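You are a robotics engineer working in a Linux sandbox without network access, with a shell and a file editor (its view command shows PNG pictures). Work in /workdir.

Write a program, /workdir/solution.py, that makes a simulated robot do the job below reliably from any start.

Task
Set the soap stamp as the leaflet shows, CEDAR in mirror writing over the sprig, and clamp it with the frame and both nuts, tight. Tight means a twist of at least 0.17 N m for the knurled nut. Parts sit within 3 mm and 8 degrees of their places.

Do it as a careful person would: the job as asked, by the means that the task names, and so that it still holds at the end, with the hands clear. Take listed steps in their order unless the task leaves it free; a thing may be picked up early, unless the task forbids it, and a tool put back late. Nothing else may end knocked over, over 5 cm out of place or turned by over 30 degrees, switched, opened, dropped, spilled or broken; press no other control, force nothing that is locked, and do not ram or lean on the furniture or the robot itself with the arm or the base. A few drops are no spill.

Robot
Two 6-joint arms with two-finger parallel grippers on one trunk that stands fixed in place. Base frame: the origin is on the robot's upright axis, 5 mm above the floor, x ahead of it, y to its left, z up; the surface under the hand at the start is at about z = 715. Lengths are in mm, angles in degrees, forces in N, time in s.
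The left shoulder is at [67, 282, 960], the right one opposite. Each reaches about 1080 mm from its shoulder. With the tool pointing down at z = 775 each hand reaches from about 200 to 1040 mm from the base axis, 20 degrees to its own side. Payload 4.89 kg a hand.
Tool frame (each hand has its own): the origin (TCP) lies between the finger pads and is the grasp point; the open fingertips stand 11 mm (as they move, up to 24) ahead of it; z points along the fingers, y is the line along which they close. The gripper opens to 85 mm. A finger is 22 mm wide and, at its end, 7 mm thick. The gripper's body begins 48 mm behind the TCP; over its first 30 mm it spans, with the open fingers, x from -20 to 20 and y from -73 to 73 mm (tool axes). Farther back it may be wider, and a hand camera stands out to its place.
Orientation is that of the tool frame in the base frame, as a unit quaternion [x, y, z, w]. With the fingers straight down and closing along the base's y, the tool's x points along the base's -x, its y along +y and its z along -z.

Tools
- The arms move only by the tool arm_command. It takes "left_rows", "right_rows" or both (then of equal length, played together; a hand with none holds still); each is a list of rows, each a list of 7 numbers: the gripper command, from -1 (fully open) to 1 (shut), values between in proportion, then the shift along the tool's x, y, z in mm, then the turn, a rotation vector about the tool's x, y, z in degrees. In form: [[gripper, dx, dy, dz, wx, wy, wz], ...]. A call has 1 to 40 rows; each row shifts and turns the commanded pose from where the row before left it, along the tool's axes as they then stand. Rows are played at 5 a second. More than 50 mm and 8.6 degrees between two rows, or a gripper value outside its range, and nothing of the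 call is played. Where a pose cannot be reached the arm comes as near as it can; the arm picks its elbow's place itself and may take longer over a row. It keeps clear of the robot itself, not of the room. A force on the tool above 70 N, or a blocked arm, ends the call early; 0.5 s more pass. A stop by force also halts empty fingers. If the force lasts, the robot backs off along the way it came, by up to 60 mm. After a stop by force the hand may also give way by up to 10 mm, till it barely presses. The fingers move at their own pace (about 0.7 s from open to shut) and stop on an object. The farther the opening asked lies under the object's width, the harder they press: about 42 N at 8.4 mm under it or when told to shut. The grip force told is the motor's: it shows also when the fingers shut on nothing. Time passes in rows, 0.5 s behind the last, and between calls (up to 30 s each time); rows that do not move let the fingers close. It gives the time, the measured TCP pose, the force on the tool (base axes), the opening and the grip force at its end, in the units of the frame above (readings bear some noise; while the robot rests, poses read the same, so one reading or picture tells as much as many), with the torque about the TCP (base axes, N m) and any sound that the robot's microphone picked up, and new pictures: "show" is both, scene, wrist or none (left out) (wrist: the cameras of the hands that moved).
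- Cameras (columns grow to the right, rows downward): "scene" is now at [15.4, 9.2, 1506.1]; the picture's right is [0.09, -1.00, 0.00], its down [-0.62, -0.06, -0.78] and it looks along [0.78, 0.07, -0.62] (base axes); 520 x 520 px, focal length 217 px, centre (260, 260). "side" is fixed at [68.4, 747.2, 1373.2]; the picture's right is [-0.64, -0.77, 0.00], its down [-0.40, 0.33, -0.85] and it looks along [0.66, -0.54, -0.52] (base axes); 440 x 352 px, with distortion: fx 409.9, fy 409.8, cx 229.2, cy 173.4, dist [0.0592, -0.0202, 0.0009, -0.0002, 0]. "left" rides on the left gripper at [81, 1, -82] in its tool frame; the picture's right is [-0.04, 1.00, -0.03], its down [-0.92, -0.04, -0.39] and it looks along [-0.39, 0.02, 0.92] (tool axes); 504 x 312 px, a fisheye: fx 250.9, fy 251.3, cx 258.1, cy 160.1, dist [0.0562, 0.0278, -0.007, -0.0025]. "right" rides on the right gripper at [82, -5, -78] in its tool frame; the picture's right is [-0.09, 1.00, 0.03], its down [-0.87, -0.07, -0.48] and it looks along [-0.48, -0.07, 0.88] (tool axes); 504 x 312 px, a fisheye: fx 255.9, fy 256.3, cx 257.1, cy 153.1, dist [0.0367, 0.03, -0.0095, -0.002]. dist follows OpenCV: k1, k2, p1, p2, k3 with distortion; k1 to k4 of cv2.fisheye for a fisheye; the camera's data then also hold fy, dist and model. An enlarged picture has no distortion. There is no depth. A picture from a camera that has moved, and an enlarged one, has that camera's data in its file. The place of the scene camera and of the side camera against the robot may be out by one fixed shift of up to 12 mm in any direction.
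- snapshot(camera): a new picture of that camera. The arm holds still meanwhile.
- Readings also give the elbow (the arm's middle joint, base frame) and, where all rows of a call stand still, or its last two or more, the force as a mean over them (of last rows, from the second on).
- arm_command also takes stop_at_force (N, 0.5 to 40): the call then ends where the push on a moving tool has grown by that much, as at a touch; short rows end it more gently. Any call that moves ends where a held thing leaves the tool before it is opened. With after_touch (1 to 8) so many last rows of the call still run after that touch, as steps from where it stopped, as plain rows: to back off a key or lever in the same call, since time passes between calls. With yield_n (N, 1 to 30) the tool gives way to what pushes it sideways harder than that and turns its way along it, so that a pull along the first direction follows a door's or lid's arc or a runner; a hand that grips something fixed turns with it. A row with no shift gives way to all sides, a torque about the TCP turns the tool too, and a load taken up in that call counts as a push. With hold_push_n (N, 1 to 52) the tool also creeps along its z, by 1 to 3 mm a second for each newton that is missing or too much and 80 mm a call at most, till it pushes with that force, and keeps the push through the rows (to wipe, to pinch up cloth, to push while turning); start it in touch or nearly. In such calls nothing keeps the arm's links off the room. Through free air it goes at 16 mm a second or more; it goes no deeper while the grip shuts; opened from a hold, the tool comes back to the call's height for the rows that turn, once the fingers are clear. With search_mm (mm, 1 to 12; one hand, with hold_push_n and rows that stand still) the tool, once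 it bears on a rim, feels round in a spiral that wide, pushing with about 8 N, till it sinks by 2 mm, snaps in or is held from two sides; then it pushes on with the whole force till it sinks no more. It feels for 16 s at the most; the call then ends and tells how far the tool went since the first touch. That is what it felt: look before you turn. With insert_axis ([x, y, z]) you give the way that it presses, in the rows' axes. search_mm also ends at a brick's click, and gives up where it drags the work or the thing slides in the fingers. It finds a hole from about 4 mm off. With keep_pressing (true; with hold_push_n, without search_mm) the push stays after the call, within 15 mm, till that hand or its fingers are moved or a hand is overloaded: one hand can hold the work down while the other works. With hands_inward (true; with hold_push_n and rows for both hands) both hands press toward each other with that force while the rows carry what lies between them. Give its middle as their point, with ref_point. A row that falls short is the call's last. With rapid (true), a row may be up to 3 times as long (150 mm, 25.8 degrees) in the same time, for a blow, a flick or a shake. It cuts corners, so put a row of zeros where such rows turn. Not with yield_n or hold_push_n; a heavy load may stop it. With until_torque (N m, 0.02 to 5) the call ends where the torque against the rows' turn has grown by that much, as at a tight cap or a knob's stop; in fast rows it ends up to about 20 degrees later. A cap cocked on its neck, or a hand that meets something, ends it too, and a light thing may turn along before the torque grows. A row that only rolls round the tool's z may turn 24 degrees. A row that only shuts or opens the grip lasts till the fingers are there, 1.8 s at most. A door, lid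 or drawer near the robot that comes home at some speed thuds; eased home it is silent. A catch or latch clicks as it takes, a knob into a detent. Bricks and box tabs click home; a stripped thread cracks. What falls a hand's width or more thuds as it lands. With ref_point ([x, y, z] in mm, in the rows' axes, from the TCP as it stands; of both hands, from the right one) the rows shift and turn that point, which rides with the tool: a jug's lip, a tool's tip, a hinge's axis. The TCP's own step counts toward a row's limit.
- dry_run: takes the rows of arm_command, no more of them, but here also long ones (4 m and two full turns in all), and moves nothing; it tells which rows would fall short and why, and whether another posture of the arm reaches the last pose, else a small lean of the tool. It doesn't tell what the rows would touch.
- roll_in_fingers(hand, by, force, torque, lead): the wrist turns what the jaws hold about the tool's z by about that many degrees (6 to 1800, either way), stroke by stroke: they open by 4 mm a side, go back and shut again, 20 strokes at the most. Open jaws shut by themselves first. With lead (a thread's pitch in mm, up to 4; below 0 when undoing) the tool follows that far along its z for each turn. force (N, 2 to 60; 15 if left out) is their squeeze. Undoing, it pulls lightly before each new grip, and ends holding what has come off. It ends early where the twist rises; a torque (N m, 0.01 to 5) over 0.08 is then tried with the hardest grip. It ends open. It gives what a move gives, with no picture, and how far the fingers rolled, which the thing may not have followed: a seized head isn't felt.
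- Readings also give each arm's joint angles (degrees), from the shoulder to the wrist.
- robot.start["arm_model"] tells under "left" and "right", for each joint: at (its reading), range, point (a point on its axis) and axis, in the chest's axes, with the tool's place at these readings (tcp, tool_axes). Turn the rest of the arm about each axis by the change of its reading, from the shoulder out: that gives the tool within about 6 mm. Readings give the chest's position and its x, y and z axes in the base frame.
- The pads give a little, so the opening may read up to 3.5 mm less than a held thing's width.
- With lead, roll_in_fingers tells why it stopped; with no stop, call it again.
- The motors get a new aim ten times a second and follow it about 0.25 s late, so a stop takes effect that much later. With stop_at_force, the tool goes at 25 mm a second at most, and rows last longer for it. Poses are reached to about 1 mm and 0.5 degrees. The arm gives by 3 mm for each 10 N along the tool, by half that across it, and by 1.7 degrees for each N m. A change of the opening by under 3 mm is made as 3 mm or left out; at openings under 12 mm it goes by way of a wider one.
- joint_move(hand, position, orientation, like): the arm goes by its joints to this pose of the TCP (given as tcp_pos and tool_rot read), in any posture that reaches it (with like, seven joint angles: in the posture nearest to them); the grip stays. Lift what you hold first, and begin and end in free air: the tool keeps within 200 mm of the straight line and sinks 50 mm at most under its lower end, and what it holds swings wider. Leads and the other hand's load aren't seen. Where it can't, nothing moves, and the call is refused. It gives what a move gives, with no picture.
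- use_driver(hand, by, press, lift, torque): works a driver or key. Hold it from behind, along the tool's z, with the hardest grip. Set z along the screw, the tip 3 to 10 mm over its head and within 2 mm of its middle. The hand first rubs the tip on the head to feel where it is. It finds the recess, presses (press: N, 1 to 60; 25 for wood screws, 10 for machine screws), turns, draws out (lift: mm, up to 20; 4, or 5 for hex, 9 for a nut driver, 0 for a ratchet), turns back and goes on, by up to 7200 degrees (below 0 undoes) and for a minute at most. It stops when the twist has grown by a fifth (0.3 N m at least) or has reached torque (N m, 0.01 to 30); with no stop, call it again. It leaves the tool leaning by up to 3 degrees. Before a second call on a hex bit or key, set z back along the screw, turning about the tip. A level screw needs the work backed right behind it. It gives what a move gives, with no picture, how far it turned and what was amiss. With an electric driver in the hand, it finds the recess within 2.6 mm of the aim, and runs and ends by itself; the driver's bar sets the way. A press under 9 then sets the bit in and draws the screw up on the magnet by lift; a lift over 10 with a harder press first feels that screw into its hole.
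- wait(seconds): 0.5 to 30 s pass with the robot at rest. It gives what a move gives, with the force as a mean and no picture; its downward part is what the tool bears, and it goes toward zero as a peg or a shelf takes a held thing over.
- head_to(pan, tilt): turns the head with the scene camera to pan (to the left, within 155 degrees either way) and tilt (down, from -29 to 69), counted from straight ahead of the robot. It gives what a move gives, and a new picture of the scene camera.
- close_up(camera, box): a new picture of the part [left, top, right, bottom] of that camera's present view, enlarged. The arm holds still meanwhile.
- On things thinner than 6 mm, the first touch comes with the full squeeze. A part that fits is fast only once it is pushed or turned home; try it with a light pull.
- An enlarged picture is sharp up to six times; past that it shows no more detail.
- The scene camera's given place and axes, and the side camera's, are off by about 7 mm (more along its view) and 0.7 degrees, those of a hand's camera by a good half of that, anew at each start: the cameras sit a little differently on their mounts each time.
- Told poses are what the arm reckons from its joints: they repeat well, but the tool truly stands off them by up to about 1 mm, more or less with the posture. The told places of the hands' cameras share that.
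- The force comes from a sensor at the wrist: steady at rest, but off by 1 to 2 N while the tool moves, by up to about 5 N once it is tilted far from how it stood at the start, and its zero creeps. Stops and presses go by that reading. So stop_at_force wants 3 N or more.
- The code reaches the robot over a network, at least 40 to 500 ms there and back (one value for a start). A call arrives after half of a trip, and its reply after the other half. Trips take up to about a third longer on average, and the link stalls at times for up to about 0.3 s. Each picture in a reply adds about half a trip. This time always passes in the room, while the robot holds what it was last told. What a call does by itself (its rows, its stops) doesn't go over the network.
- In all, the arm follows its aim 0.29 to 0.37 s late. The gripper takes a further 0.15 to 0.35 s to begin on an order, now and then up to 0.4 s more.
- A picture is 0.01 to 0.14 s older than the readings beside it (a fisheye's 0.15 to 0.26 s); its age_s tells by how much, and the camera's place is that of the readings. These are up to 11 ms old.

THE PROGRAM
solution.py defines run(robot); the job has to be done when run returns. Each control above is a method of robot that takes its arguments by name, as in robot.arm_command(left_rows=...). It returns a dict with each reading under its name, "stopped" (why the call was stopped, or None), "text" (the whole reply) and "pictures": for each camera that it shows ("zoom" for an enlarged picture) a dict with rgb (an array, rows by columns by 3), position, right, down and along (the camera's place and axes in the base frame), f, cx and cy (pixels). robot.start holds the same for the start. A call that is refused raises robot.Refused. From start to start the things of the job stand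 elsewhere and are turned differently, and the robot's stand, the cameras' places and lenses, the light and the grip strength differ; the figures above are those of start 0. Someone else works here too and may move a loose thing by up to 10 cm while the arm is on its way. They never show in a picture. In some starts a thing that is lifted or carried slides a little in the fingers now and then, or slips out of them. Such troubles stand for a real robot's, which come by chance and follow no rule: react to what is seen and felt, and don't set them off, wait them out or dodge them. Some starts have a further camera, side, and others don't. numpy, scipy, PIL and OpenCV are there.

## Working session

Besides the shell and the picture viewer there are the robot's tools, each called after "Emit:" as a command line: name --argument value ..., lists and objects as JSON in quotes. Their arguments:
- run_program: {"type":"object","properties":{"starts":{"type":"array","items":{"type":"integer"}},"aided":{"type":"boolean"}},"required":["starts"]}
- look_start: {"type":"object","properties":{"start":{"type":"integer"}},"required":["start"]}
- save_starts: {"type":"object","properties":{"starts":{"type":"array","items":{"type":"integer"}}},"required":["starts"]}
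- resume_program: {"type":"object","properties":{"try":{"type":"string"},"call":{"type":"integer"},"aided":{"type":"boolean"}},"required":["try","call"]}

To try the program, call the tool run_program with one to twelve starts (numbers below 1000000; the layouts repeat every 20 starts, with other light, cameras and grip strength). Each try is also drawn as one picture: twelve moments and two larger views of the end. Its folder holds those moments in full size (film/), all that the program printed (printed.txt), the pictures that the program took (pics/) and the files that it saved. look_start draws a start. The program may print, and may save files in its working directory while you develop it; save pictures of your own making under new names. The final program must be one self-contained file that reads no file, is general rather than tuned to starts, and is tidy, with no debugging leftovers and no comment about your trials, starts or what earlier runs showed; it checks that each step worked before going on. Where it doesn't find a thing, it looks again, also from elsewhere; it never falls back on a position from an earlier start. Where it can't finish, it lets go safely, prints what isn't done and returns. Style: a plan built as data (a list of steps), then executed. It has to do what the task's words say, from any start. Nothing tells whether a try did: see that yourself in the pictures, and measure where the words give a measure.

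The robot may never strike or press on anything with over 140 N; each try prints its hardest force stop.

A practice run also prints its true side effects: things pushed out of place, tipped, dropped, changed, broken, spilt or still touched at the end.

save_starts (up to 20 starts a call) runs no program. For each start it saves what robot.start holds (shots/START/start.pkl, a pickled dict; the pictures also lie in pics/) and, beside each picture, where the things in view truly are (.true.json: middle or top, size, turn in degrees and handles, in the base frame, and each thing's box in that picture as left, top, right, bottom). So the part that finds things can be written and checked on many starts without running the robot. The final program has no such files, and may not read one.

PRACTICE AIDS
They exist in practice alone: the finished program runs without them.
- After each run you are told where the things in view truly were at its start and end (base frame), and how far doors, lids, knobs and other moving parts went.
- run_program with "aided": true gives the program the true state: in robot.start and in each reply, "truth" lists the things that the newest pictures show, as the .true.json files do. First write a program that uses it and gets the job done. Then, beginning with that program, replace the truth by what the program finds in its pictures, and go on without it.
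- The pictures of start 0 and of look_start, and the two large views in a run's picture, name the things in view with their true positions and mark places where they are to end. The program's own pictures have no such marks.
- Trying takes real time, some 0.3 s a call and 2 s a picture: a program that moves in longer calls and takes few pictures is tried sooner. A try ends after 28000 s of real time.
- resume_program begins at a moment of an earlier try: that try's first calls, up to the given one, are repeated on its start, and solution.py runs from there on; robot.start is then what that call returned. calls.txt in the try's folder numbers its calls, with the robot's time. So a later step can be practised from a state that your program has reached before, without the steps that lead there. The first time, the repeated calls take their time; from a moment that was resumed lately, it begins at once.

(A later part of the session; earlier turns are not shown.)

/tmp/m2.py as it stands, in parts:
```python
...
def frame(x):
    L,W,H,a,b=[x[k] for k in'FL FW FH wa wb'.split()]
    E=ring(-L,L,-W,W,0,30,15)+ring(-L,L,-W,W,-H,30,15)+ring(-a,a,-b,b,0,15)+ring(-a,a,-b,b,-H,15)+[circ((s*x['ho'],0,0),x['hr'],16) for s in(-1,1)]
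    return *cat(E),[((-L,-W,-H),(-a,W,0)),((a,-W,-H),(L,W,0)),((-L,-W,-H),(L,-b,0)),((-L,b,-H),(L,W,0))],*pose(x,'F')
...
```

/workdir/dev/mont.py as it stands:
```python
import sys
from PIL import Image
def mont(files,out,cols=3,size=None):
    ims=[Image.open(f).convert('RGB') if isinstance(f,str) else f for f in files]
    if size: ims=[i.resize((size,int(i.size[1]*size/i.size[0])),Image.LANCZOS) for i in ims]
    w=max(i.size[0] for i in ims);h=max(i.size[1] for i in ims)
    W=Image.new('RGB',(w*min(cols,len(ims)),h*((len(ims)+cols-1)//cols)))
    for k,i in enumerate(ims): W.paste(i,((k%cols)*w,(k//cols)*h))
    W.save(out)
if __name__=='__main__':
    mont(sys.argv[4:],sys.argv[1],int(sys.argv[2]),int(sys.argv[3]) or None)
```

```bash
cd /workdir && df -h . | tail -1 && mkdir -p src && cat > src/a_head.py <<'EOF'
"""Set the soap stamp: CEDAR in mirror writing over the sprig, clamped by frame and nuts.

Lengths are in mm and angles in degrees. A pose is a 4 x 4 matrix in the base frame.
"""
import itertools
from dataclasses import dataclass

import cv2
import numpy as np
from scipy.spatial import ConvexHull
from scipy.spatial.transform import Rotation

EOF
cat > src/b_geometry.py <<'EOF'

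# ---------------------------------------------------------------- poses

def pose(axes=np.eye(3), place=(0, 0, 0)):
    out = np.eye(4)
    out[:3, :3], out[:3, 3] = axes, place
    return out


def shift(x=0.0, y=0.0, z=0.0):
    return pose(place=(x, y, z))


def nudge(six):
    """The pose made of a shift and a rotation vector."""
    return pose(cv2.Rodrigues(np.radians(np.array(six[3:], float)))[0], six[:3])


def turn(x=0.0, y=0.0, z=0.0):
    return nudge([0, 0, 0, x, y, z])


def inverse(at):
    return pose(at[:3, :3].T, -at[:3, :3].T @ at[:3, 3])


def apply(at, points):
    return np.asarray(points, float) @ at[:3, :3].T + at[:3, 3]


def difference(first, second):
    """Shift and rotation vector that lead from one pose to another, in the first one's axes."""
    step = inverse(first) @ second
    return np.r_[step[:3, 3], Rotation.from_matrix(step[:3, :3]).as_rotvec(degrees=True)]


def length(vectors):
    return np.linalg.norm(vectors, axis=-1)


def unit(vectors):
    return vectors / np.maximum(length(vectors), 1e-9)[..., None]


def heading(vector):
    return np.degrees(np.arctan2(vector[1], vector[0]))


def tilt(at):
    """The angle between a pose's z and the upright."""
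    return np.degrees(np.arccos(np.clip(at[2, 2], -1, 1)))


def levelled(at):
    return shift(*at[:3, 3]) @ turn(z=heading(at[:3, 0]))


DOWN = turn(y=180)

EOF
cat > src/e_arm.py <<'EOF'

# ---------------------------------------------------------------- arms

def fingertip(gap):
    """How far the fingertips stand ahead of the TCP at this opening."""
    return np.sqrt(53.5 ** 2 - (gap / 2 - 7) ** 2) - 29.2


def hand_spheres(gap):
    """Spheres (x, y, z, radius) in the tool frame that outline the gripper."""
    tip, half = fingertip(gap), gap / 2
    finger = [(x, half + y, tip - z, 0) for x in (-11, -5.5, 0, 5.5, 11) for y in (0, 7)
              for z in (0, 6, 12, 20, 28, 37)]
    finger += [(x, half + 13.5, tip - z, 0) for x in (-7, 0, 7) for z in (9, 16, 24, 32)]
    finger += [(0, half + 9, tip - 46, 14), (0, half + 24, tip - 48, 12),
               (0, half / 2 + 38, tip - 72, 14), (0, 48 + half / 4, -80, 16),
               (0, half / 2 + 12, -55, 20)]
    finger = np.array(finger, float)
    body = [(0, 0, -68, 20), (-40, 0, -100, 24)] + [(0, 0, z, 45) for z in range(-120, -280, -30)]
    return np.vstack([finger, finger * [1, -1, 1, 1], body])


class Arm:
    """One arm with its gripper and its hand camera."""

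    def __init__(self, robot, side):
        self.robot, self.side = robot, side
        self.opening = FULL_OPENING
        self.read(robot.start)
        self.lens = robot.start["pictures"][side]
        self.mount = inverse(self.tool) @ camera_pose(self.lens)
        self.camera_error = np.eye(4)
        model = robot.start["arm_model"][side]
        points, axes = np.array(model["point"]), np.array(model["axis"])
        flat = points - np.outer(points @ axes[1], axes[1])
        self.base = points[0] + robot.start["chest position"]
        self.span = length(flat[3] - flat[1]) + length(flat[4] - flat[3])
        self.aside = (points[5] - points[0]) @ axes[1]
        self.wrist_link = abs((points[6] - points[5]) @ axes[5])
        self.hand_link = abs((np.array(model["tcp"]) - points[5]) @ axes[6])
        outward = np.sign(self.base[1])
        self.rest = shift(400, outward * 600, 950) @ turn(z=outward * 40) @ DOWN

    def read(self, reply):
        rotation = Rotation.from_quat(reply[self.side + "_tool_rot"])
        self.tool = pose(rotation.as_matrix(), reply[self.side + "_tcp_pos"])
        self.gap = reply[self.side + "_finger_gap"]
        self.force = np.array(reply[self.side + "_wrist_force"], float)
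        return reply

    def posture(self, tool):
        """Swing, pitch, side lean and roll for a tool pose; the reach to spare; the wrist's place."""
        pivot = tool[:3, 3] - self.hand_link * tool[:3, 2] - self.base
        radius = max(length(pivot[:2]), abs(self.aside) + 1)
        swing = heading(pivot) - np.degrees(np.arcsin(self.aside / radius))
        rest = turn(z=-swing) @ tool @ DOWN
        angles = np.degrees([np.arctan2(rest[0, 2], rest[2, 2]), -np.arcsin(np.clip(rest[1, 2], -1, 1)),
                             np.arctan2(rest[1, 0], rest[1, 1])])
        plane = turn(z=swing) @ turn(y=angles[0])
        wrist = pivot - self.wrist_link * plane[:3, 0]
        spare = self.span - length(wrist - self.aside * plane[:3, 1])
        return np.r_[swing, angles], spare, self.base + wrist

    def reaches(self, tool, margin=4):
        (_, pitch, lean, roll), spare, _ = self.posture(tool)
        return margin < spare < 560 and abs(pitch) < 65 and abs(lean) < 68 and abs(roll) < 166

    def spheres(self, tool, gap):
        """Spheres in the base frame that outline gripper, camera and wrist."""
        local = np.vstack([hand_spheres(gap), [*apply(self.mount, [0, 0, -16]), 24]])
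        angles, _, wrist = self.posture(tool)
        across = turn(z=angles[0])[:3, 1] * self.aside
        joints = [[*(wrist - part * across), 62] for part in (0, 0.5, 1)]
        return np.vstack([np.c_[apply(tool, local[:, :3]), local[:, 3]], joints])

    def swing_path(self, start, end):
        """Poses from one pose to another that keep the wrist in range and the tool in reach."""
        first, last = self.posture(start)[0], self.posture(end)[0]
        count = int(max(length(end[:3, 3] - start[:3, 3]) / 40, np.abs(last - first).sum() / 8)) + 1
        path = []
        for part in np.arange(1, count) / count:
            swing, pitch, lean, roll = first + part * (last - first)
            tool = (shift(*(start + part * (end - start))[:3, 3]) @ turn(z=swing) @ turn(y=pitch)
                    @ turn(x=lean) @ turn(z=roll) @ DOWN)
            path.append(self.within_reach(tool))
        return path + [end]

    def within_reach(self, tool):
        angles, spare, _ = self.posture(tool)
        return shift(*turn(z=angles[0])[:3, 0] * min(0.0, spare - 4)) @ tool

    def rows(self, path, stride):
        rows, start = [], self.tool
        grip = 1 - 2 * self.opening / FULL_OPENING
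        for end in path:
            step = difference(start, end)
            count = int(max(length(step[:3]) / stride, length(step[3:]) / 8.4)) + 1
            for done in range(count):
                axes = turn(*step[3:] * done / count)[:3, :3]
                rows.append([grip, *(axes.T @ step[:3] / count), *(step[3:] / count)])
            start = end
        return rows

    def follow(self, path, stride=45, pause=2, **options):
        """Move through the poses and stand still for some rows. Tells why it stopped early, if it did."""
        rows = self.rows(path, stride) + self.rows([self.tool] * pause, stride)
        for first in range(0, len(rows), 40):
            part = np.array(rows[first:first + 40]).tolist()
            reply = self.read(self.robot.arm_command(**{self.side + "_rows": part}, **options))
            if reply["stopped"]:
                return reply["stopped"]
        return None

    def set_fingers(self, opening):
        self.opening = float(np.clip(opening, 0, FULL_OPENING))
        self.follow([], pause=6)

    def camera_at(self, tool):
        return tool @ self.mount @ self.camera_error

    def close_up(self, points, margin):
        """An enlarged picture of the hand camera that shows the points and a margin around them."""
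        box = picture_box(self.lens, self.camera_at(self.tool), points, margin)
        picture = self.robot.close_up(camera=self.side, box=box)["pictures"]["zoom"]
        self.tool = camera_pose(picture) @ inverse(self.mount)
        return View(picture, self.camera_error)

    def viewpoint(self, target, bearing, slant, distance):
        """The tool pose from which the camera looks at the target, slanted from the upright."""
        own_slant = np.degrees(np.arcsin(-self.mount[0, 2]))
        axes = turn(z=bearing) @ DOWN @ turn(y=own_slant - slant)
        return shift(*(target - apply(self.camera_at(axes), [0, 0, distance]))) @ axes

EOF
cat > dev/tmp_view.py <<'EOF'
FULL_OPENING = 85.0

def camera_pose(picture):
    axes = np.column_stack([picture["right"], picture["down"], picture["along"]])
    return pose(Rotation.from_matrix(axes).as_matrix(), picture["position"])


def picture_box(lens, camera, points, margin):
    """The part of a camera's full picture that shows the points and a margin around them."""
    seen = np.atleast_2d(apply(inverse(camera), points))
    flat = seen[:, :2] / np.maximum(seen[:, 2:], 20)
    low, high = flat.min(0), flat.max(0)
    half = (high - low).max() / 2 + margin / max(seen[:, 2].mean(), 20)
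    rim = (low + high) / 2 + half * np.array([[-1, 0], [1, 0], [0, -1], [0, 1]])
    if lens.get("model") == "fisheye":
        rim = cv2.fisheye.distortPoints(rim[None], np.eye(3), np.array(lens["dist"], float))[0]
    rim = rim * lens["f"] + [lens["cx"], lens["cy"]]
    size = np.array(lens["rgb"].shape[1::-1])
    return np.r_[np.clip(rim.min(0), 0, size - 30), np.clip(rim.max(0), 30, size)].tolist()

class View:
    def __init__(self, picture, error): self.picture = picture
EOF
cat > dev/collect.py <<'EOF'
import pickle
def run(robot):
    arms = {s: Arm(robot, s) for s in ('left', 'right')}
    log = []
    def keep(tag, pic, **k):
        pic = dict(pic); pic['rgb'] = cv2.imencode('.png', pic['rgb'])[1]
        log.append(dict(pic, tag=tag, **k))
    def move(a, T):
        z = max(a.tool[2, 3], T[2, 3], 850)
        up = a.within_reach(shift(z=z - a.tool[2, 3]) @ a.tool); over = a.within_reach(shift(z=z - T[2, 3]) @ T)
        st = a.follow([up] + a.swing_path(up, over) + [T], pause=3)
        d = difference(a.tool, T)
        if st or length(d[:3]) > 2.5: print('MISS', st, d.round(1), a.posture(T)[:2])
    for a in arms.values(): move(a, a.rest)
    r = robot.head_to(pan=0, tilt=44)
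    T = r['truth']; lens = r['pictures']['scene']; keep('scene', lens)
    for c, m in (([800, 0, 730], 620), ([800, 290, 730], 330), ([800, -270, 730], 330), ([800, 0, 730], 330)):
        r = robot.close_up(camera='scene', box=picture_box(lens, camera_pose(lens), c, m)); keep('survey', r['pictures']['zoom'])
        T += [t for t in r['truth'] if not any(o['centre'] == t['centre'] and o['name'] == t['name'] for o in T)]
    get = lambda n: [t for t in T if t['name'] == n]
    keep('leaflet', robot.close_up(camera='scene', box=picture_box(lens, camera_pose(lens), get('stamp leaflet')[0]['centre'], 250))['pictures']['zoom'])
    H = np.array(get('type holder')[0]['centre'])
    def view(a, c, b, sl, d, m, tag, **k):
        b0 = heading(c - a.base)
        for db, ds in ((0, 0), (0, 10), (-b * .3, 10), (-b * .5, 15), (-b * .7, 25), (-b, 30)):
            V = a.viewpoint(c, b0 + b + db, sl + ds, d)
            if a.reaches(V, 10):
                move(a, V); keep(tag, a.close_up(k.pop('at', c), m).picture, side=a.side, **k); return
        print('no view', tag)
    for s, a in arms.items():
        t = turn(z=heading(H - a.base))[:3, 1]
        for b, sl, d, off in ((-80, 25, 220, 0), (0, 40, 250, 70), (0, 15, 250, -70), (80, 25, 220, 0)):
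            view(a, H + off * t, b, sl, d, 115, 'holder', at=H)
        for i, t in enumerate(T):
            c = np.array(t['centre'])
            if t['name'] in ('letter block', 'sprig block', 'knurled nut', 'clamp frame') and min(arms.values(), key=lambda x: length((x.base - c)[:2])) is a:
                aim = c + np.random.uniform(-4, 4, 3)
                for b, sl in ((-60, 35), (0, 15), (60, 35)):
                    view(a, aim, b, sl, 230 if t['name'][0] == 'c' else 200, 105 if t['name'][0] == 'c' else 48, t['name'], index=i)
        move(a, a.rest)
    pickle.dump(dict(log=log, truth=T), open('data.pkl', 'wb'))
EOF
cat src/a_head.py src/b_geometry.py dev/tmp_view.py src/e_arm.py dev/collect.py > solution.py
```

```text
/dev/vda        252G  1.5G   80G   2% /
```

Emit:
run_program --starts '[13,18]' --aided true

```text
start 13: the program crashed; ended at 13 s after 7 calls; force stops 0; side effects: none; picture: runs/007_start13/film.png
truly, at the start (base frame, mm): letter block middle [958.0, 450.0, 739.0], turned -64.0 degrees; letter block middle [875.0, 204.0, 739.0], turned 101.0 degrees; letter block middle [959.0, 390.0, 739.0], turned 3.0 degrees; letter block middle [790.0, 426.0, 739.0], turned -176.0 degrees; letter block middle [964.0, 305.0, 739.0], turned 114.0 degrees; sprig block middle [863.0, -99.0, 739.0], turned 93.0 degrees; clamp frame middle [979.0, -118.0, 739.0], turned 50.0 degrees; knurled nut middle [910.0, -320.0, 718.0], turned 92.0 degrees; knurled nut middle [823.0, -140.0, 729.0], turned 103.0 degrees
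truly, at the end (base frame, mm): letter block middle [958.0, 450.0, 739.0], turned -64.0 degrees; letter block middle [875.0, 204.0, 739.0], turned 101.0 degrees; letter block middle [959.0, 390.0, 739.0], turned 3.0 degrees; letter block middle [790.0, 426.0, 739.0], turned -176.0 degrees; letter block middle [964.0, 305.0, 739.0], turned 114.0 degrees; sprig block middle [863.0, -99.0, 739.0], turned 93.0 degrees; clamp frame middle [979.0, -118.0, 739.0], turned 50.0 degrees; knurled nut middle [910.0, -320.0, 718.0], turned 92.0 degrees; knurled nut middle [823.0, -140.0, 729.0], turned 103.0 degrees
Traceback (most recent call last):
  File "solution.py", line 247, in run
    keep('leaflet', robot.close_up(camera='scene', box=picture_box(lens, camera_pose(lens), get('stamp leaflet')[0]['centre'], 250))['pictures']['zoom'])
                                                                                            ~~~~~~~~~~~~~~~~~~~~^^^
IndexError: list index out of range

start 18: the program crashed; ended at 12 s after 7 calls; force stops 0; side effects: none; picture: runs/007_start18/film.png
truly, at the start (base frame, mm): letter block middle [839.0, 280.0, 737.0], turned -33.0 degrees; letter block middle [900.0, 53.0, 726.0], turned 154.0 degrees; letter block middle [788.0, 104.0, 737.0], turned -113.0 degrees; letter block middle [768.0, 239.0, 737.0], turned 140.0 degrees; letter block middle [907.0, 203.0, 717.0], turned -165.0 degrees; sprig block middle [662.0, -335.0, 733.0], turned -8.0 degrees; clamp frame middle [847.0, -277.0, 737.0], turned 97.0 degrees; knurled nut middle [695.0, -453.0, 716.0], turned 57.0 degrees; knurled nut middle [782.0, -293.0, 727.0], turned 26.0 degrees; stamp leaflet middle [1010.0, 339.0, 843.0], turned -86.0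 degrees; type holder middle [779.0, -42.0, 740.0], turned -87.0 degrees; type board middle [779.0, -42.0, 722.0], turned -87.0 degrees
truly, at the end (base frame, mm): letter block middle [839.0, 280.0, 737.0], turned -33.0 degrees; letter block middle [900.0, 53.0, 726.0], turned 154.0 degrees; letter block middle [788.0, 104.0, 737.0], turned -113.0 degrees; letter block middle [768.0, 239.0, 737.0], turned 140.0 degrees; letter block middle [907.0, 203.0, 717.0], turned -165.0 degrees; sprig block middle [662.0, -335.0, 733.0], turned -8.0 degrees; clamp frame middle [847.0, -277.0, 737.0], turned 97.0 degrees; knurled nut middle [695.0, -453.0, 716.0], turned 57.0 degrees; knurled nut middle [782.0, -293.0, 727.0], turned 26.0 degrees
Traceback (most recent call last):
  File "solution.py", line 247, in run
    keep('leaflet', robot.close_up(camera='scene', box=picture_box(lens, camera_pose(lens), get('stamp leaflet')[0]['centre'], 250))['pictures']['zoom'])
                                                                                            ~~~~~~~~~~~~~~~~~~~~^^^
IndexError: list index out of range
```

```bash
cd /workdir; du -sh runs/007*
```

```text
7.3M	runs/007_start13
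6.9M	runs/007_start18
```

```bash
cd /workdir && ls runs/007_start13/pics | tr '\n' ' '; python3 dev/mont.py pics/m.png 3 0 runs/007_start13/pics/00[456]_zoom.png runs/007_start18/pics/00[456]_zoom.png
```

```text
000_left.json 000_left.png 000_right.json 000_right.png 000_scene.json 000_scene.png 000_side.json 000_side.png 004_scene.json 004_scene.png 005_zoom.json 005_zoom.png 006_zoom.json 006_zoom.png 007_zoom.json 007_zoom.png 008_zoom.json 008_zoom.png 
```

View /workdir/pics/m.png

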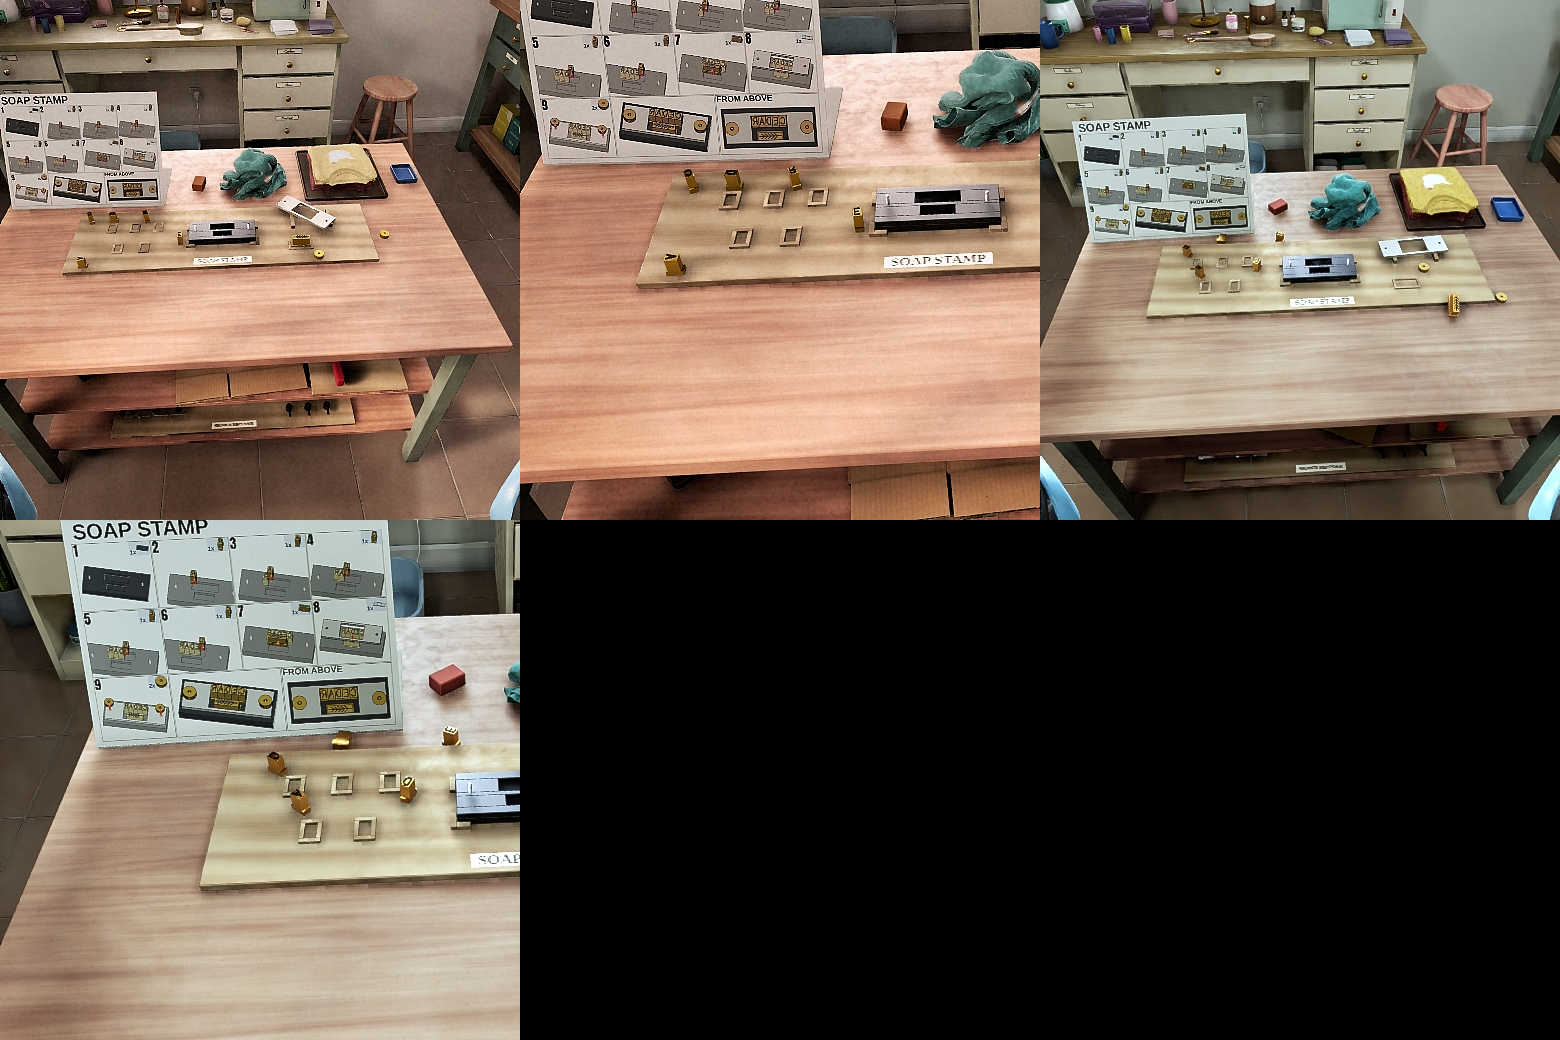

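```bash
cd /workdir
python3 - <<'EOF'
s=open('dev/collect.py').read()
s=s.replace("""    keep('leaflet', robot.close_up(camera='scene', box=picture_box(lens, camera_pose(lens), get('stamp leaflet')[0]['centre'], 250))['pictures']['zoom'])
    H = np.array(get('type holder')[0]['centre'])
""","""    add = lambda tr: T.extend([t for t in tr if not any(o['centre'] == t['centre'] and o['name'] == t['name'] for o in T)])
    add(robot.start['truth'])
    H = np.array(get('clamp frame')[0]['centre']) + [-50, 245, 3]
    if get('type holder'): H = np.array(get('type holder')[0]['centre'])
    for tag, c, m in (('leaflet', [245, 360, 100], 270), ('tile', [0, 310, 0], 200), ('tile', [0, 0, 0], 200), ('tile', [0, -310, 0], 200)):
        keep(tag, robot.close_up(camera='scene', box=picture_box(lens, camera_pose(lens), H + c, m))['pictures']['zoom'])
    if not get('type holder'):
        a = arms['left']; move(a, a.viewpoint(H, heading(H - a.base), 45, 250)); add(robot.snapshot(camera='left')['truth'])
        if get('type holder'): H = np.array(get('type holder')[0]['centre'])
""").replace("(([800, 0, 730], 620), ([800, 290, 730], 330), ([800, -270, 730], 330), ([800, 0, 730], 330))","(([800, 0, 730], 700), ([800, 0, 730], 400))")
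open('dev/collect.py','w').write(s)
EOF
cat src/a_head.py src/b_geometry.py dev/tmp_view.py src/e_arm.py dev/collect.py > solution.py
```

```text
(no output)
```

Emit:
run_program --starts '[13,18]' --aided true

```text
start 13: the program ran to its end; ended at 214 s after 83 calls; force stops 0; side effects: none; picture: runs/008_start13/film.png
truly, at the start (base frame, mm): letter block middle [958.0, 450.0, 739.0], turned -64.0 degrees; letter block middle [875.0, 204.0, 739.0], turned 101.0 degrees; letter block middle [959.0, 390.0, 739.0], turned 3.0 degrees; letter block middle [790.0, 426.0, 739.0], turned -176.0 degrees; letter block middle [964.0, 305.0, 739.0], turned 114.0 degrees; sprig block middle [863.0, -99.0, 739.0], turned 93.0 degrees; clamp frame middle [979.0, -118.0, 739.0], turned 50.0 degrees; knurled nut middle [910.0, -320.0, 718.0], turned 92.0 degrees; knurled nut middle [823.0, -140.0, 729.0], turned 103.0 degrees
truly, at the end (base frame, mm): letter block middle [958.0, 450.0, 739.0], turned -64.0 degrees; letter block middle [875.0, 204.0, 739.0], turned 101.0 degrees; letter block middle [959.0, 390.0, 739.0], turned 3.0 degrees; letter block middle [790.0, 426.0, 739.0], turned -176.0 degrees; letter block middle [964.0, 305.0, 739.0], turned 114.0 degrees; sprig block middle [863.0, -99.0, 739.0], turned 93.0 degrees; clamp frame middle [979.0, -118.0, 739.0], turned 50.0 degrees; knurled nut middle [910.0, -320.0, 718.0], turned 92.0 degrees; knurled nut middle [823.0, -140.0, 729.0], turned 103.0 degrees
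MISS None [ 1.7 -0.6  2.7 -0.2  0.3  0.1] (array([ -8.28431445, -22.58055046,  -4.01307412,  -9.55262765]), np.float64(162.0191239085575))
MISS None [-0.1 -0.7  3.3  0.3  0.2 -0.1] (array([ 26.71528009, -10.54065083,  -7.32654489, -34.42458115]), np.float64(14.564832643230375))

start 18: the program ran to its end; ended at 204 s after 81 calls; force stops 0; side effects: none; picture: runs/008_start18/film.png
truly, at the start (base frame, mm): letter block middle [839.0, 280.0, 737.0], turned -33.0 degrees; letter block middle [900.0, 53.0, 726.0], turned 154.0 degrees; letter block middle [788.0, 104.0, 737.0], turned -113.0 degrees; letter block middle [768.0, 239.0, 737.0], turned 140.0 degrees; letter block middle [907.0, 203.0, 717.0], turned -165.0 degrees; sprig block middle [662.0, -335.0, 733.0], turned -8.0 degrees; clamp frame middle [847.0, -277.0, 737.0], turned 97.0 degrees; knurled nut middle [695.0, -453.0, 716.0], turned 57.0 degrees; knurled nut middle [782.0, -293.0, 727.0], turned 26.0 degrees; stamp leaflet middle [1010.0, 339.0, 843.0], turned -86.0 degrees; type holder middle [779.0, -42.0, 740.0], turned -87.0 degrees; type board middle [779.0, -42.0, 722.0], turned -87.0 degrees
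truly, at the end (base frame, mm): letter block middle [839.0, 280.0, 737.0], turned -33.0 degrees; letter block middle [900.0, 53.0, 726.0], turned 154.0 degrees; letter block middle [788.0, 104.0, 737.0], turned -113.0 degrees; letter block middle [768.0, 239.0, 737.0], turned 140.0 degrees; letter block middle [907.0, 203.0, 717.0], turned -165.0 degrees; sprig block middle [662.0, -335.0, 733.0], turned -8.0 degrees; clamp frame middle [847.0, -277.0, 737.0], turned 97.0 degrees; knurled nut middle [695.0, -453.0, 716.0], turned 57.0 degrees; knurled nut middle [782.0, -293.0, 727.0], turned 26.0 degrees
MISS None [-1.9  1.4  1.5  0.   0.3  0.1] (array([ 4.82750220e+01, -1.38873114e-14, -2.01975705e-15, -8.27502205e+00]), np.float64(468.02897218590994))
```

```bash
cd /workdir; du -sh runs/008*
```

```text
35M	runs/008_start13
32M	runs/008_start18
```

Emit:
run_program --starts '[1,2,3,4,5,6,9,10,12,15,16,19]' --aided true

```text
start 1: the program ran to its end; ended at 185 s after 81 calls; force stops 0; side effects: none; picture: runs/009_start1/film.png
truly, at the start (base frame, mm): letter block middle [966.0, 279.0, 749.0], turned 153.0 degrees; letter block middle [858.0, 407.0, 749.0], turned -36.0 degrees; letter block middle [923.0, 392.0, 749.0], turned -71.0 degrees; letter block middle [776.0, 285.0, 749.0], turned -104.0 degrees; letter block middle [946.0, 326.0, 740.0], turned 22.0 degrees; sprig block middle [776.0, -231.0, 744.0], turned -34.0 degrees; clamp frame middle [936.0, -197.0, 749.0], turned -44.0 degrees; knurled nut middle [869.0, -318.0, 739.0], turned 64.0 degrees; knurled nut middle [813.0, -270.0, 739.0], turned 168.0 degrees; type holder middle [881.0, 46.0, 752.0], turned -83.0 degrees
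truly, at the end (base frame, mm): letter block middle [966.0, 279.0, 749.0], turned 153.0 degrees; letter block middle [858.0, 407.0, 749.0], turned -36.0 degrees; letter block middle [923.0, 392.0, 749.0], turned -71.0 degrees; letter block middle [776.0, 285.0, 749.0], turned -104.0 degrees; letter block middle [946.0, 326.0, 740.0], turned 22.0 degrees; sprig block middle [776.0, -231.0, 744.0], turned -34.0 degrees; clamp frame middle [936.0, -197.0, 749.0], turned -44.0 degrees; knurled nut middle [869.0, -318.0, 739.0], turned 64.0 degrees; knurled nut middle [813.0, -270.0, 739.0], turned 168.0 degrees

start 2: the program ran to its end; ended at 228 s after 81 calls; force stops 0; side effects: none; picture: runs/009_start2/film.png
truly, at the start (base frame, mm): letter block middle [917.0, 113.0, 740.0], turned -117.0 degrees; letter block middle [748.0, 118.0, 740.0], turned 58.0 degrees; letter block middle [919.0, 260.0, 740.0], turned 23.0 degrees; letter block middle [781.0, 211.0, 740.0], turned -141.0 degrees; letter block middle [940.0, 197.0, 740.0], turned 94.0 degrees; sprig block middle [773.0, -452.0, 740.0], turned 50.0 degrees; clamp frame middle [895.0, -354.0, 740.0], turned 86.0 degrees; knurled nut middle [685.0, -361.0, 718.0], turned 122.0 degrees; knurled nut middle [801.0, -362.0, 730.0], turned -28.0 degrees; type holder middle [857.0, -104.0, 743.0], turned -88.0 degrees
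truly, at the end (base frame, mm): letter block middle [917.0, 113.0, 740.0], turned -117.0 degrees; letter block middle [748.0, 118.0, 740.0], turned 58.0 degrees; letter block middle [919.0, 260.0, 740.0], turned 23.0 degrees; letter block middle [781.0, 211.0, 740.0], turned -141.0 degrees; letter block middle [940.0, 197.0, 740.0], turned 94.0 degrees; sprig block middle [773.0, -452.0, 740.0], turned 50.0 degrees; clamp frame middle [895.0, -354.0, 740.0], turned 86.0 degrees; knurled nut middle [685.0, -361.0, 718.0], turned 122.0 degrees; knurled nut middle [801.0, -362.0, 730.0], turned -28.0 degrees
MISS None [-2.2  0.9  1.6  0.3 -0.   0.3] (array([ 4.82818945e+01, -1.38870691e-14, -2.02142277e-15, -8.28189448e+00]), np.float64(467.99564750259344))
MISS None [ 1.6 -1.  -2.7 -0.1 -0.1 -0.2] (array([ 13.07274756,   0.63959034,   1.90472006, -71.43444169]), np.float64(46.75977013335671))

start 3: the program ran to its end; ended at 186 s after 81 calls; force stops 0; side effects: none; picture: runs/009_start3/film.png
truly, at the start (base frame, mm): letter block middle [928.0, 227.0, 741.0], turned -45.0 degrees; letter block middle [822.0, 202.0, 741.0], turned -120.0 degrees; letter block middle [900.0, 387.0, 741.0], turned 40.0 degrees; letter block middle [840.0, 346.0, 741.0], turned 31.0 degrees; letter block middle [980.0, 241.0, 741.0], turned 168.0 degrees; sprig block middle [681.0, -348.0, 722.0], turned 126.0 degrees; clamp frame middle [909.0, -222.0, 741.0], turned 128.0 degrees; knurled nut middle [740.0, -193.0, 730.0], turned 172.0 degrees; knurled nut middle [812.0, -355.0, 730.0], turned 172.0 degrees; type holder middle [859.0, 23.0, 743.0], turned -93.0 degrees; type board middle [859.0, 23.0, 725.0], turned -93.0 degrees
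truly, at the end (base frame, mm): letter block middle [928.0, 227.0, 741.0], turned -45.0 degrees; letter block middle [822.0, 202.0, 741.0], turned -120.0 degrees; letter block middle [900.0, 387.0, 741.0], turned 40.0 degrees; letter block middle [840.0, 346.0, 741.0], turned 31.0 degrees; letter block middle [980.0, 241.0, 741.0], turned 168.0 degrees; sprig block middle [681.0, -348.0, 722.0], turned 126.0 degrees; clamp frame middle [909.0, -222.0, 741.0], turned 128.0 degrees; knurled nut middle [740.0, -193.0, 730.0], turned 172.0 degrees; knurled nut middle [812.0, -355.0, 730.0], turned 172.0 degrees
MISS None [-0.9 -1.   2.3  0.1  0.2  0.2] (array([-1.71912071e+01,  4.73705144e-02,  3.54759941e+00, -8.92344951e+01]), np.float64(27.069813223457118))

start 4: the program ran to its end; ended at 205 s after 81 calls; force stops 0; side effects: none; picture: runs/009_start4/film.png
truly, at the start (base frame, mm): letter block middle [805.0, 185.0, 742.0], turned -54.0 degrees; letter block middle [726.0, 162.0, 742.0], turned 147.0 degrees; letter block middle [761.0, 335.0, 742.0], turned -44.0 degrees; letter block middle [626.0, 382.0, 742.0], turned 37.0 degrees; letter block middle [786.0, 245.0, 742.0], turned -18.0 degrees; sprig block middle [602.0, -241.0, 731.0], turned -17.0 degrees; clamp frame middle [776.0, -192.0, 742.0], turned 113.0 degrees; knurled nut middle [739.0, -387.0, 721.0], turned 99.0 degrees; knurled nut middle [658.0, -324.0, 732.0], turned -176.0 degrees; type holder middle [714.0, 30.0, 744.0], turned -83.0 degrees; type board middle [714.0, 30.0, 727.0], turned -83.0 degrees; stamp leaflet middle [919.0, 421.0, 848.0], turned -83.0 degrees
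truly, at the end (base frame, mm): letter block middle [805.0, 185.0, 742.0], turned -54.0 degrees; letter block middle [726.0, 162.0, 742.0], turned 147.0 degrees; letter block middle [761.0, 335.0, 742.0], turned -44.0 degrees; letter block middle [626.0, 382.0, 742.0], turned 37.0 degrees; letter block middle [786.0, 245.0, 742.0], turned -18.0 degrees; sprig block middle [602.0, -241.0, 731.0], turned -17.0 degrees; clamp frame middle [776.0, -192.0, 742.0], turned 113.0 degrees; knurled nut middle [739.0, -387.0, 721.0], turned 99.0 degrees; knurled nut middle [658.0, -324.0, 732.0], turned -176.0 degrees
MISS None [ 2.8 -1.2  0.8  0.1  0.1 -0.1] (array([ 25.80402909,  -0.99231101,  -2.92377385, -71.24378708]), np.float64(133.63217800129462))

start 5: the program ran to its end; ended at 197 s after 81 calls; force stops 0; side effects: none; picture: runs/009_start5/film.png
truly, at the start (base frame, mm): letter block middle [860.0, 296.0, 740.0], turned 119.0 degrees; letter block middle [689.0, 88.0, 740.0], turned -75.0 degrees; letter block middle [866.0, 241.0, 740.0], turned 165.0 degrees; letter block middle [766.0, 321.0, 740.0], turned -92.0 degrees; letter block middle [870.0, 131.0, 740.0], turned -63.0 degrees; sprig block middle [638.0, -351.0, 740.0], turned -129.0 degrees; clamp frame middle [775.0, -276.0, 740.0], turned -96.0 degrees; knurled nut middle [606.0, -395.0, 730.0], turned -41.0 degrees; knurled nut middle [592.0, -316.0, 719.0], turned 83.0 degrees; type holder middle [752.0, -35.0, 743.0], turned -96.0 degrees; type board middle [752.0, -35.0, 725.0], turned -96.0 degrees
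truly, at the end (base frame, mm): letter block middle [860.0, 296.0, 740.0], turned 119.0 degrees; letter block middle [689.0, 88.0, 740.0], turned -75.0 degrees; letter block middle [866.0, 241.0, 740.0], turned 165.0 degrees; letter block middle [766.0, 321.0, 740.0], turned -92.0 degrees; letter block middle [870.0, 131.0, 740.0], turned -63.0 degrees; sprig block middle [638.0, -351.0, 740.0], turned -129.0 degrees; clamp frame middle [775.0, -276.0, 740.0], turned -96.0 degrees; knurled nut middle [606.0, -395.0, 730.0], turned -41.0 degrees; knurled nut middle [592.0, -316.0, 719.0], turned 83.0 degrees

start 6: the program ran to its end; ended at 186 s after 83 calls; force stops 0; side effects: none; picture: runs/009_start6/film.png
truly, at the start (base frame, mm): letter block middle [931.0, 172.0, 745.0], turned 22.0 degrees; letter block middle [751.0, -96.0, 745.0], turned -53.0 degrees; letter block middle [939.0, 239.0, 745.0], turned -178.0 degrees; letter block middle [698.0, 236.0, 729.0], turned -87.0 degrees; letter block middle [951.0, 291.0, 745.0], turned -6.0 degrees; sprig block middle [817.0, -427.0, 740.0], turned 141.0 degrees; clamp frame middle [876.0, -263.0, 742.0], turned 157.0 degrees; knurled nut middle [889.0, -425.0, 724.0], turned -33.0 degrees; knurled nut middle [623.0, -251.0, 724.0], turned -155.0 degrees
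truly, at the end (base frame, mm): letter block middle [931.0, 172.0, 745.0], turned 22.0 degrees; letter block middle [751.0, -96.0, 745.0], turned -53.0 degrees; letter block middle [939.0, 239.0, 745.0], turned -178.0 degrees; letter block middle [698.0, 236.0, 729.0], turned -87.0 degrees; letter block middle [951.0, 291.0, 745.0], turned -6.0 degrees; sprig block middle [817.0, -427.0, 740.0], turned 141.0 degrees; clamp frame middle [876.0, -263.0, 742.0], turned 157.0 degrees; knurled nut middle [889.0, -425.0, 724.0], turned -33.0 degrees; knurled nut middle [623.0, -251.0, 724.0], turned -155.0 degrees
MISS None [-2.2  1.4 -1.7  0.  -0.1  0.4] (array([ 4.82654990e+01, -1.38876469e-14, -2.01744883e-15, -8.26549900e+00]), np.float64(467.93084771126485))

start 9: the program ran to its end; ended at 190 s after 81 calls; force stops 0; side effects: none; picture: runs/009_start9/film.png
truly, at the start (base frame, mm): letter block middle [833.0, 364.0, 737.0], turned 64.0 degrees; letter block middle [744.0, 240.0, 737.0], turned 144.0 degrees; letter block middle [817.0, 129.0, 737.0], turned -114.0 degrees; letter block middle [735.0, 339.0, 737.0], turned 141.0 degrees; letter block middle [863.0, 203.0, 737.0], turned 38.0 degrees; sprig block middle [635.0, -423.0, 726.0], turned -16.0 degrees; clamp frame middle [752.0, -270.0, 737.0], turned -138.0 degrees; knurled nut middle [607.0, -312.0, 727.0], turned -90.0 degrees; knurled nut middle [527.0, -369.0, 716.0], turned 110.0 degrees; type holder middle [723.0, -11.0, 740.0], turned -97.0 degrees; type board middle [723.0, -11.0, 722.0], turned -97.0 degrees; folded yellow t-shirt middle [975.0, -395.0, 744.0]; folded red t-shirt middle [969.0, -388.0, 725.0]; linen tray middle [969.0, -387.0, 716.0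], turned 72.0 degrees; stamp leaflet middle [1005.0, 331.0, 843.0], turned -95.0 degrees
truly, at the end (base frame, mm): letter block middle [833.0, 364.0, 737.0], turned 64.0 degrees; letter block middle [744.0, 240.0, 737.0], turned 144.0 degrees; letter block middle [817.0, 129.0, 737.0], turned -114.0 degrees; letter block middle [735.0, 339.0, 737.0], turned 141.0 degrees; letter block middle [863.0, 203.0, 737.0], turned 38.0 degrees; sprig block middle [635.0, -423.0, 726.0], turned -16.0 degrees; clamp frame middle [752.0, -270.0, 737.0], turned -138.0 degrees; knurled nut middle [607.0, -312.0, 727.0], turned -90.0 degrees; knurled nut middle [527.0, -369.0, 716.0], turned 110.0 degrees
MISS None [-1.8 -1.3 -2.   0.  -0.1  0.3] (array([-2.23127572e+01,  8.29325106e-03, -6.63325547e-01, -9.07163212e+01]), np.float64(130.70475983640688))
MISS None [ 1.4 -1.4  3.1  0.3  0.1 -0.2] (array([ 22.48268918,   0.08265831,   0.2376636 , -70.82249699]), np.float64(135.83629079199738))

start 10: the program ran to its end; ended at 191 s after 81 calls; force stops 0; side effects: none; picture: runs/009_start10/film.png
truly, at the start (base frame, mm): letter block middle [887.0, 152.0, 739.0], turned -86.0 degrees; letter block middle [715.0, -36.0, 739.0], turned 15.0 degrees; letter block middle [908.0, 356.0, 739.0], turned -116.0 degrees; letter block middle [726.0, 321.0, 739.0], turned -160.0 degrees; letter block middle [933.0, 331.0, 739.0], turned -34.0 degrees; sprig block middle [655.0, -305.0, 733.0], turned -157.0 degrees; clamp frame middle [842.0, -239.0, 739.0], turned -93.0 degrees; knurled nut middle [712.0, -415.0, 718.0], turned -81.0 degrees; knurled nut middle [662.0, -368.0, 723.0], turned -82.0 degrees; stamp leaflet middle [1077.0, 359.0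, 845.0], turned -94.0 degrees; type holder middle [807.0, -2.0, 742.0], turned -93.0 degrees; type board middle [807.0, -2.0, 724.0], turned -93.0 degrees
truly, at the end (base frame, mm): letter block middle [887.0, 152.0, 739.0], turned -86.0 degrees; letter block middle [715.0, -36.0, 739.0], turned 15.0 degrees; letter block middle [908.0, 356.0, 739.0], turned -116.0 degrees; letter block middle [726.0, 321.0, 739.0], turned -160.0 degrees; letter block middle [933.0, 331.0, 739.0], turned -34.0 degrees; sprig block middle [655.0, -305.0, 733.0], turned -157.0 degrees; clamp frame middle [842.0, -239.0, 739.0], turned -93.0 degrees; knurled nut middle [712.0, -415.0, 718.0], turned -81.0 degrees; knurled nut middle [662.0, -368.0, 723.0], turned -82.0 degrees

start 12: the program ran to its end; ended at 188 s after 81 calls; force stops 0; side effects: none; picture: runs/009_start12/film.png
truly, at the start (base frame, mm): letter block middle [849.0, 229.0, 749.0], turned 166.0 degrees; letter block middle [861.0, 125.0, 749.0], turned -115.0 degrees; letter block middle [886.0, 281.0, 749.0], turned -144.0 degrees; letter block middle [728.0, 351.0, 749.0], turned -32.0 degrees; letter block middle [890.0, 197.0, 749.0], turned -44.0 degrees; sprig block middle [708.0, -377.0, 737.0], turned 157.0 degrees; clamp frame middle [782.0, -223.0, 746.0], turned 147.0 degrees; knurled nut middle [655.0, -266.0, 738.0], turned 34.0 degrees; knurled nut middle [640.0, -324.0, 738.0], turned 169.0 degrees; type holder middle [789.0, 34.0, 752.0], turned -97.0 degrees; type board middle [789.0, 34.0, 733.0], turned -97.0 degrees
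truly, at the end (base frame, mm): letter block middle [849.0, 229.0, 749.0], turned 166.0 degrees; letter block middle [861.0, 125.0, 749.0], turned -115.0 degrees; letter block middle [886.0, 281.0, 749.0], turned -144.0 degrees; letter block middle [728.0, 351.0, 749.0], turned -32.0 degrees; letter block middle [890.0, 197.0, 749.0], turned -44.0 degrees; sprig block middle [708.0, -377.0, 737.0], turned 157.0 degrees; clamp frame middle [782.0, -223.0, 746.0], turned 147.0 degrees; knurled nut middle [655.0, -266.0, 738.0], turned 34.0 degrees; knurled nut middle [640.0, -324.0, 738.0], turned 169.0 degrees
MISS None [-0.1  0.1 -2.8 -0.3 -0.1 -0. ] (array([ 4.83088386e+01, -1.38861169e-14, -2.02795314e-15, -8.30883862e+00]), np.float64(467.95923756723823))

start 15: the program ran to its end; ended at 188 s after 81 calls; force stops 0; side effects: none; picture: runs/009_start15/film.png
truly, at the start (base frame, mm): letter block middle [849.0, 189.0, 740.0], turned 117.0 degrees; letter block middle [661.0, 41.0, 740.0], turned 12.0 degrees; letter block middle [850.0, 298.0, 740.0], turned 98.0 degrees; letter block middle [621.0, 206.0, 729.0], turned -9.0 degrees; letter block middle [848.0, 123.0, 740.0], turned 162.0 degrees; sprig block middle [757.0, -436.0, 737.0], turned -70.0 degrees; clamp frame middle [821.0, -273.0, 740.0], turned -88.0 degrees; knurled nut middle [708.0, -303.0, 731.0], turned -68.0 degrees; knurled nut middle [614.0, -393.0, 719.0], turned -81.0 degrees; type holder middle [767.0, -41.0, 743.0], turned -88.0 degrees; type board middle [767.0, -41.0, 725.0], turned -88.0 degrees; folded yellow t-shirt middle [1073.0, -376.0, 749.0]; stamp leaflet middle [998.0, 331.0, 847.0], turned -88.0 degrees; folded red t-shirt middle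 [1067.0, -370.0, 729.0]
truly, at the end (base frame, mm): letter block middle [849.0, 189.0, 740.0], turned 117.0 degrees; letter block middle [661.0, 41.0, 740.0], turned 12.0 degrees; letter block middle [850.0, 298.0, 740.0], turned 98.0 degrees; letter block middle [621.0, 206.0, 729.0], turned -9.0 degrees; letter block middle [848.0, 123.0, 740.0], turned 162.0 degrees; sprig block middle [757.0, -436.0, 737.0], turned -70.0 degrees; clamp frame middle [821.0, -273.0, 740.0], turned -88.0 degrees; knurled nut middle [708.0, -303.0, 731.0], turned -68.0 degrees; knurled nut middle [614.0, -393.0, 719.0], turned -81.0 degrees
MISS None [-3.4 -2.  -1.3 -0.1  0.2  0.3] (array([-2.25500783e+01,  4.07014484e-02, -4.15667898e+00, -9.05615045e+01]), np.float64(76.1613105804563))
MISS None [-1.6  0.2  2.8  0.3  0.1  0.4] (array([ 19.44498545,   0.65816316,   1.93780199, -71.23614934]), np.float64(111.35035712289005))

start 16: the program ran to its end; ended at 179 s after 81 calls; force stops 0; side effects: none; picture: runs/009_start16/film.png
truly, at the start (base frame, mm): letter block middle [820.0, 491.0, 741.0], turned -17.0 degrees; letter block middle [761.0, 286.0, 741.0], turned -65.0 degrees; letter block middle [900.0, 347.0, 741.0], turned -4.0 degrees; letter block middle [790.0, 424.0, 741.0], turned 137.0 degrees; letter block middle [874.0, 387.0, 741.0], turned 146.0 degrees; sprig block middle [776.0, -243.0, 741.0], turned 101.0 degrees; clamp frame middle [927.0, -128.0, 741.0], turned 127.0 degrees; knurled nut middle [913.0, -251.0, 730.0], turned -97.0 degrees; knurled nut middle [826.0, -258.0, 730.0], turned 118.0 degrees; type holder middle [838.0, 111.0, 744.0], turned -84.0 degrees
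truly, at the end (base frame, mm): letter block middle [820.0, 491.0, 741.0], turned -17.0 degrees; letter block middle [761.0, 286.0, 741.0], turned -65.0 degrees; letter block middle [900.0, 347.0, 741.0], turned -4.0 degrees; letter block middle [790.0, 424.0, 741.0], turned 137.0 degrees; letter block middle [874.0, 387.0, 741.0], turned 146.0 degrees; sprig block middle [776.0, -243.0, 741.0], turned 101.0 degrees; clamp frame middle [927.0, -128.0, 741.0], turned 127.0 degrees; knurled nut middle [913.0, -251.0, 730.0], turned -97.0 degrees; knurled nut middle [826.0, -258.0, 730.0], turned 118.0 degrees
MISS None [ 1.9  0.7 -3.1 -0.3  0.1 -0. ] (array([ 30.14074984,  -8.94803981,  -6.40755138, -35.32800658]), np.float64(42.85293167933071))

start 19: the program ran to its end; ended at 192 s after 81 calls; force stops 0; side effects: none; picture: runs/009_start19/film.png
truly, at the start (base frame, mm): letter block middle [781.0, 188.0, 744.0], turned -4.0 degrees; letter block middle [861.0, 90.0, 728.0], turned 99.0 degrees; letter block middle [802.0, 124.0, 744.0], turned -79.0 degrees; letter block middle [548.0, 203.0, 724.0], turned -141.0 degrees; letter block middle [728.0, 329.0, 744.0], turned 89.0 degrees; sprig block middle [604.0, -365.0, 733.0], turned 152.0 degrees; clamp frame middle [785.0, -282.0, 744.0], turned -85.0 degrees; knurled nut middle [648.0, -257.0, 734.0], turned -110.0 degrees; knurled nut middle [700.0, -335.0, 734.0], turned -118.0 degrees; type holder middle [718.0, -50.0, 747.0], turned -85.0 degrees; type board middle [718.0, -50.0, 729.0], turned -85.0 degrees; teal t-shirt middle [977.0, -123.0, 750.0], its own corners (two of the hem, then the upper outer ends) [[1053.0, -107.0, 719.0], [995.0, -129.0, 719.0],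 [946.0, -35.0, 719.0], [1047.0, -188.0, 719.0]], the middle of its top edge [895.0, -94.0, 724.0], 20% lying open; stamp leaflet middle [928.0, 334.0, 850.0], turned -85.0 degrees; cedar block middle [948.0, 21.0, 728.0], turned 76.0 degrees
truly, at the end (base frame, mm): letter block middle [781.0, 188.0, 744.0], turned -4.0 degrees; letter block middle [861.0, 90.0, 728.0], turned 99.0 degrees; letter block middle [802.0, 124.0, 744.0], turned -79.0 degrees; letter block middle [548.0, 203.0, 724.0], turned -141.0 degrees; letter block middle [728.0, 329.0, 744.0], turned 89.0 degrees; sprig block middle [604.0, -365.0, 733.0], turned 152.0 degrees; clamp frame middle [785.0, -282.0, 744.0], turned -85.0 degrees; knurled nut middle [648.0, -257.0, 734.0], turned -110.0 degrees; knurled nut middle [700.0, -335.0, 734.0], turned -118.0 degrees
```

```bash
cd /workdir; cat > dev/data.py <<'EOF'
import pickle,glob,cv2,numpy as np,re
from PIL import Image
from mont import mont
def sets():
    return {int(re.search(r'start(\d+)',f).group(1)):f for f in sorted(glob.glob('/workdir/runs/*/data.pkl'))}
def load(s):
    d=pickle.load(open(sets()[s],'rb'))
    for p in d['log']: p['rgb']=cv2.imdecode(p['rgb'],1)
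    return d['log'],d['truth']
def show(ims,out='/workdir/pics/m.png',cols=4,size=None):
    mont([Image.fromarray(np.ascontiguousarray(i.astype(np.uint8))).convert('RGB') for i in ims],out,cols,size)
EOF
cat > /tmp/v.py <<'EOF'
import sys; sys.path.insert(0,'/workdir/dev')
from data import *
o=[]
for s in sorted(sets()):
    L,T=load(s); o+=[p['rgb'][60:420] for p in L if p['tag']=='leaflet']
show(o,cols=4,size=480)
EOF
python3 /tmp/v.py
```

```text
(no output)
```

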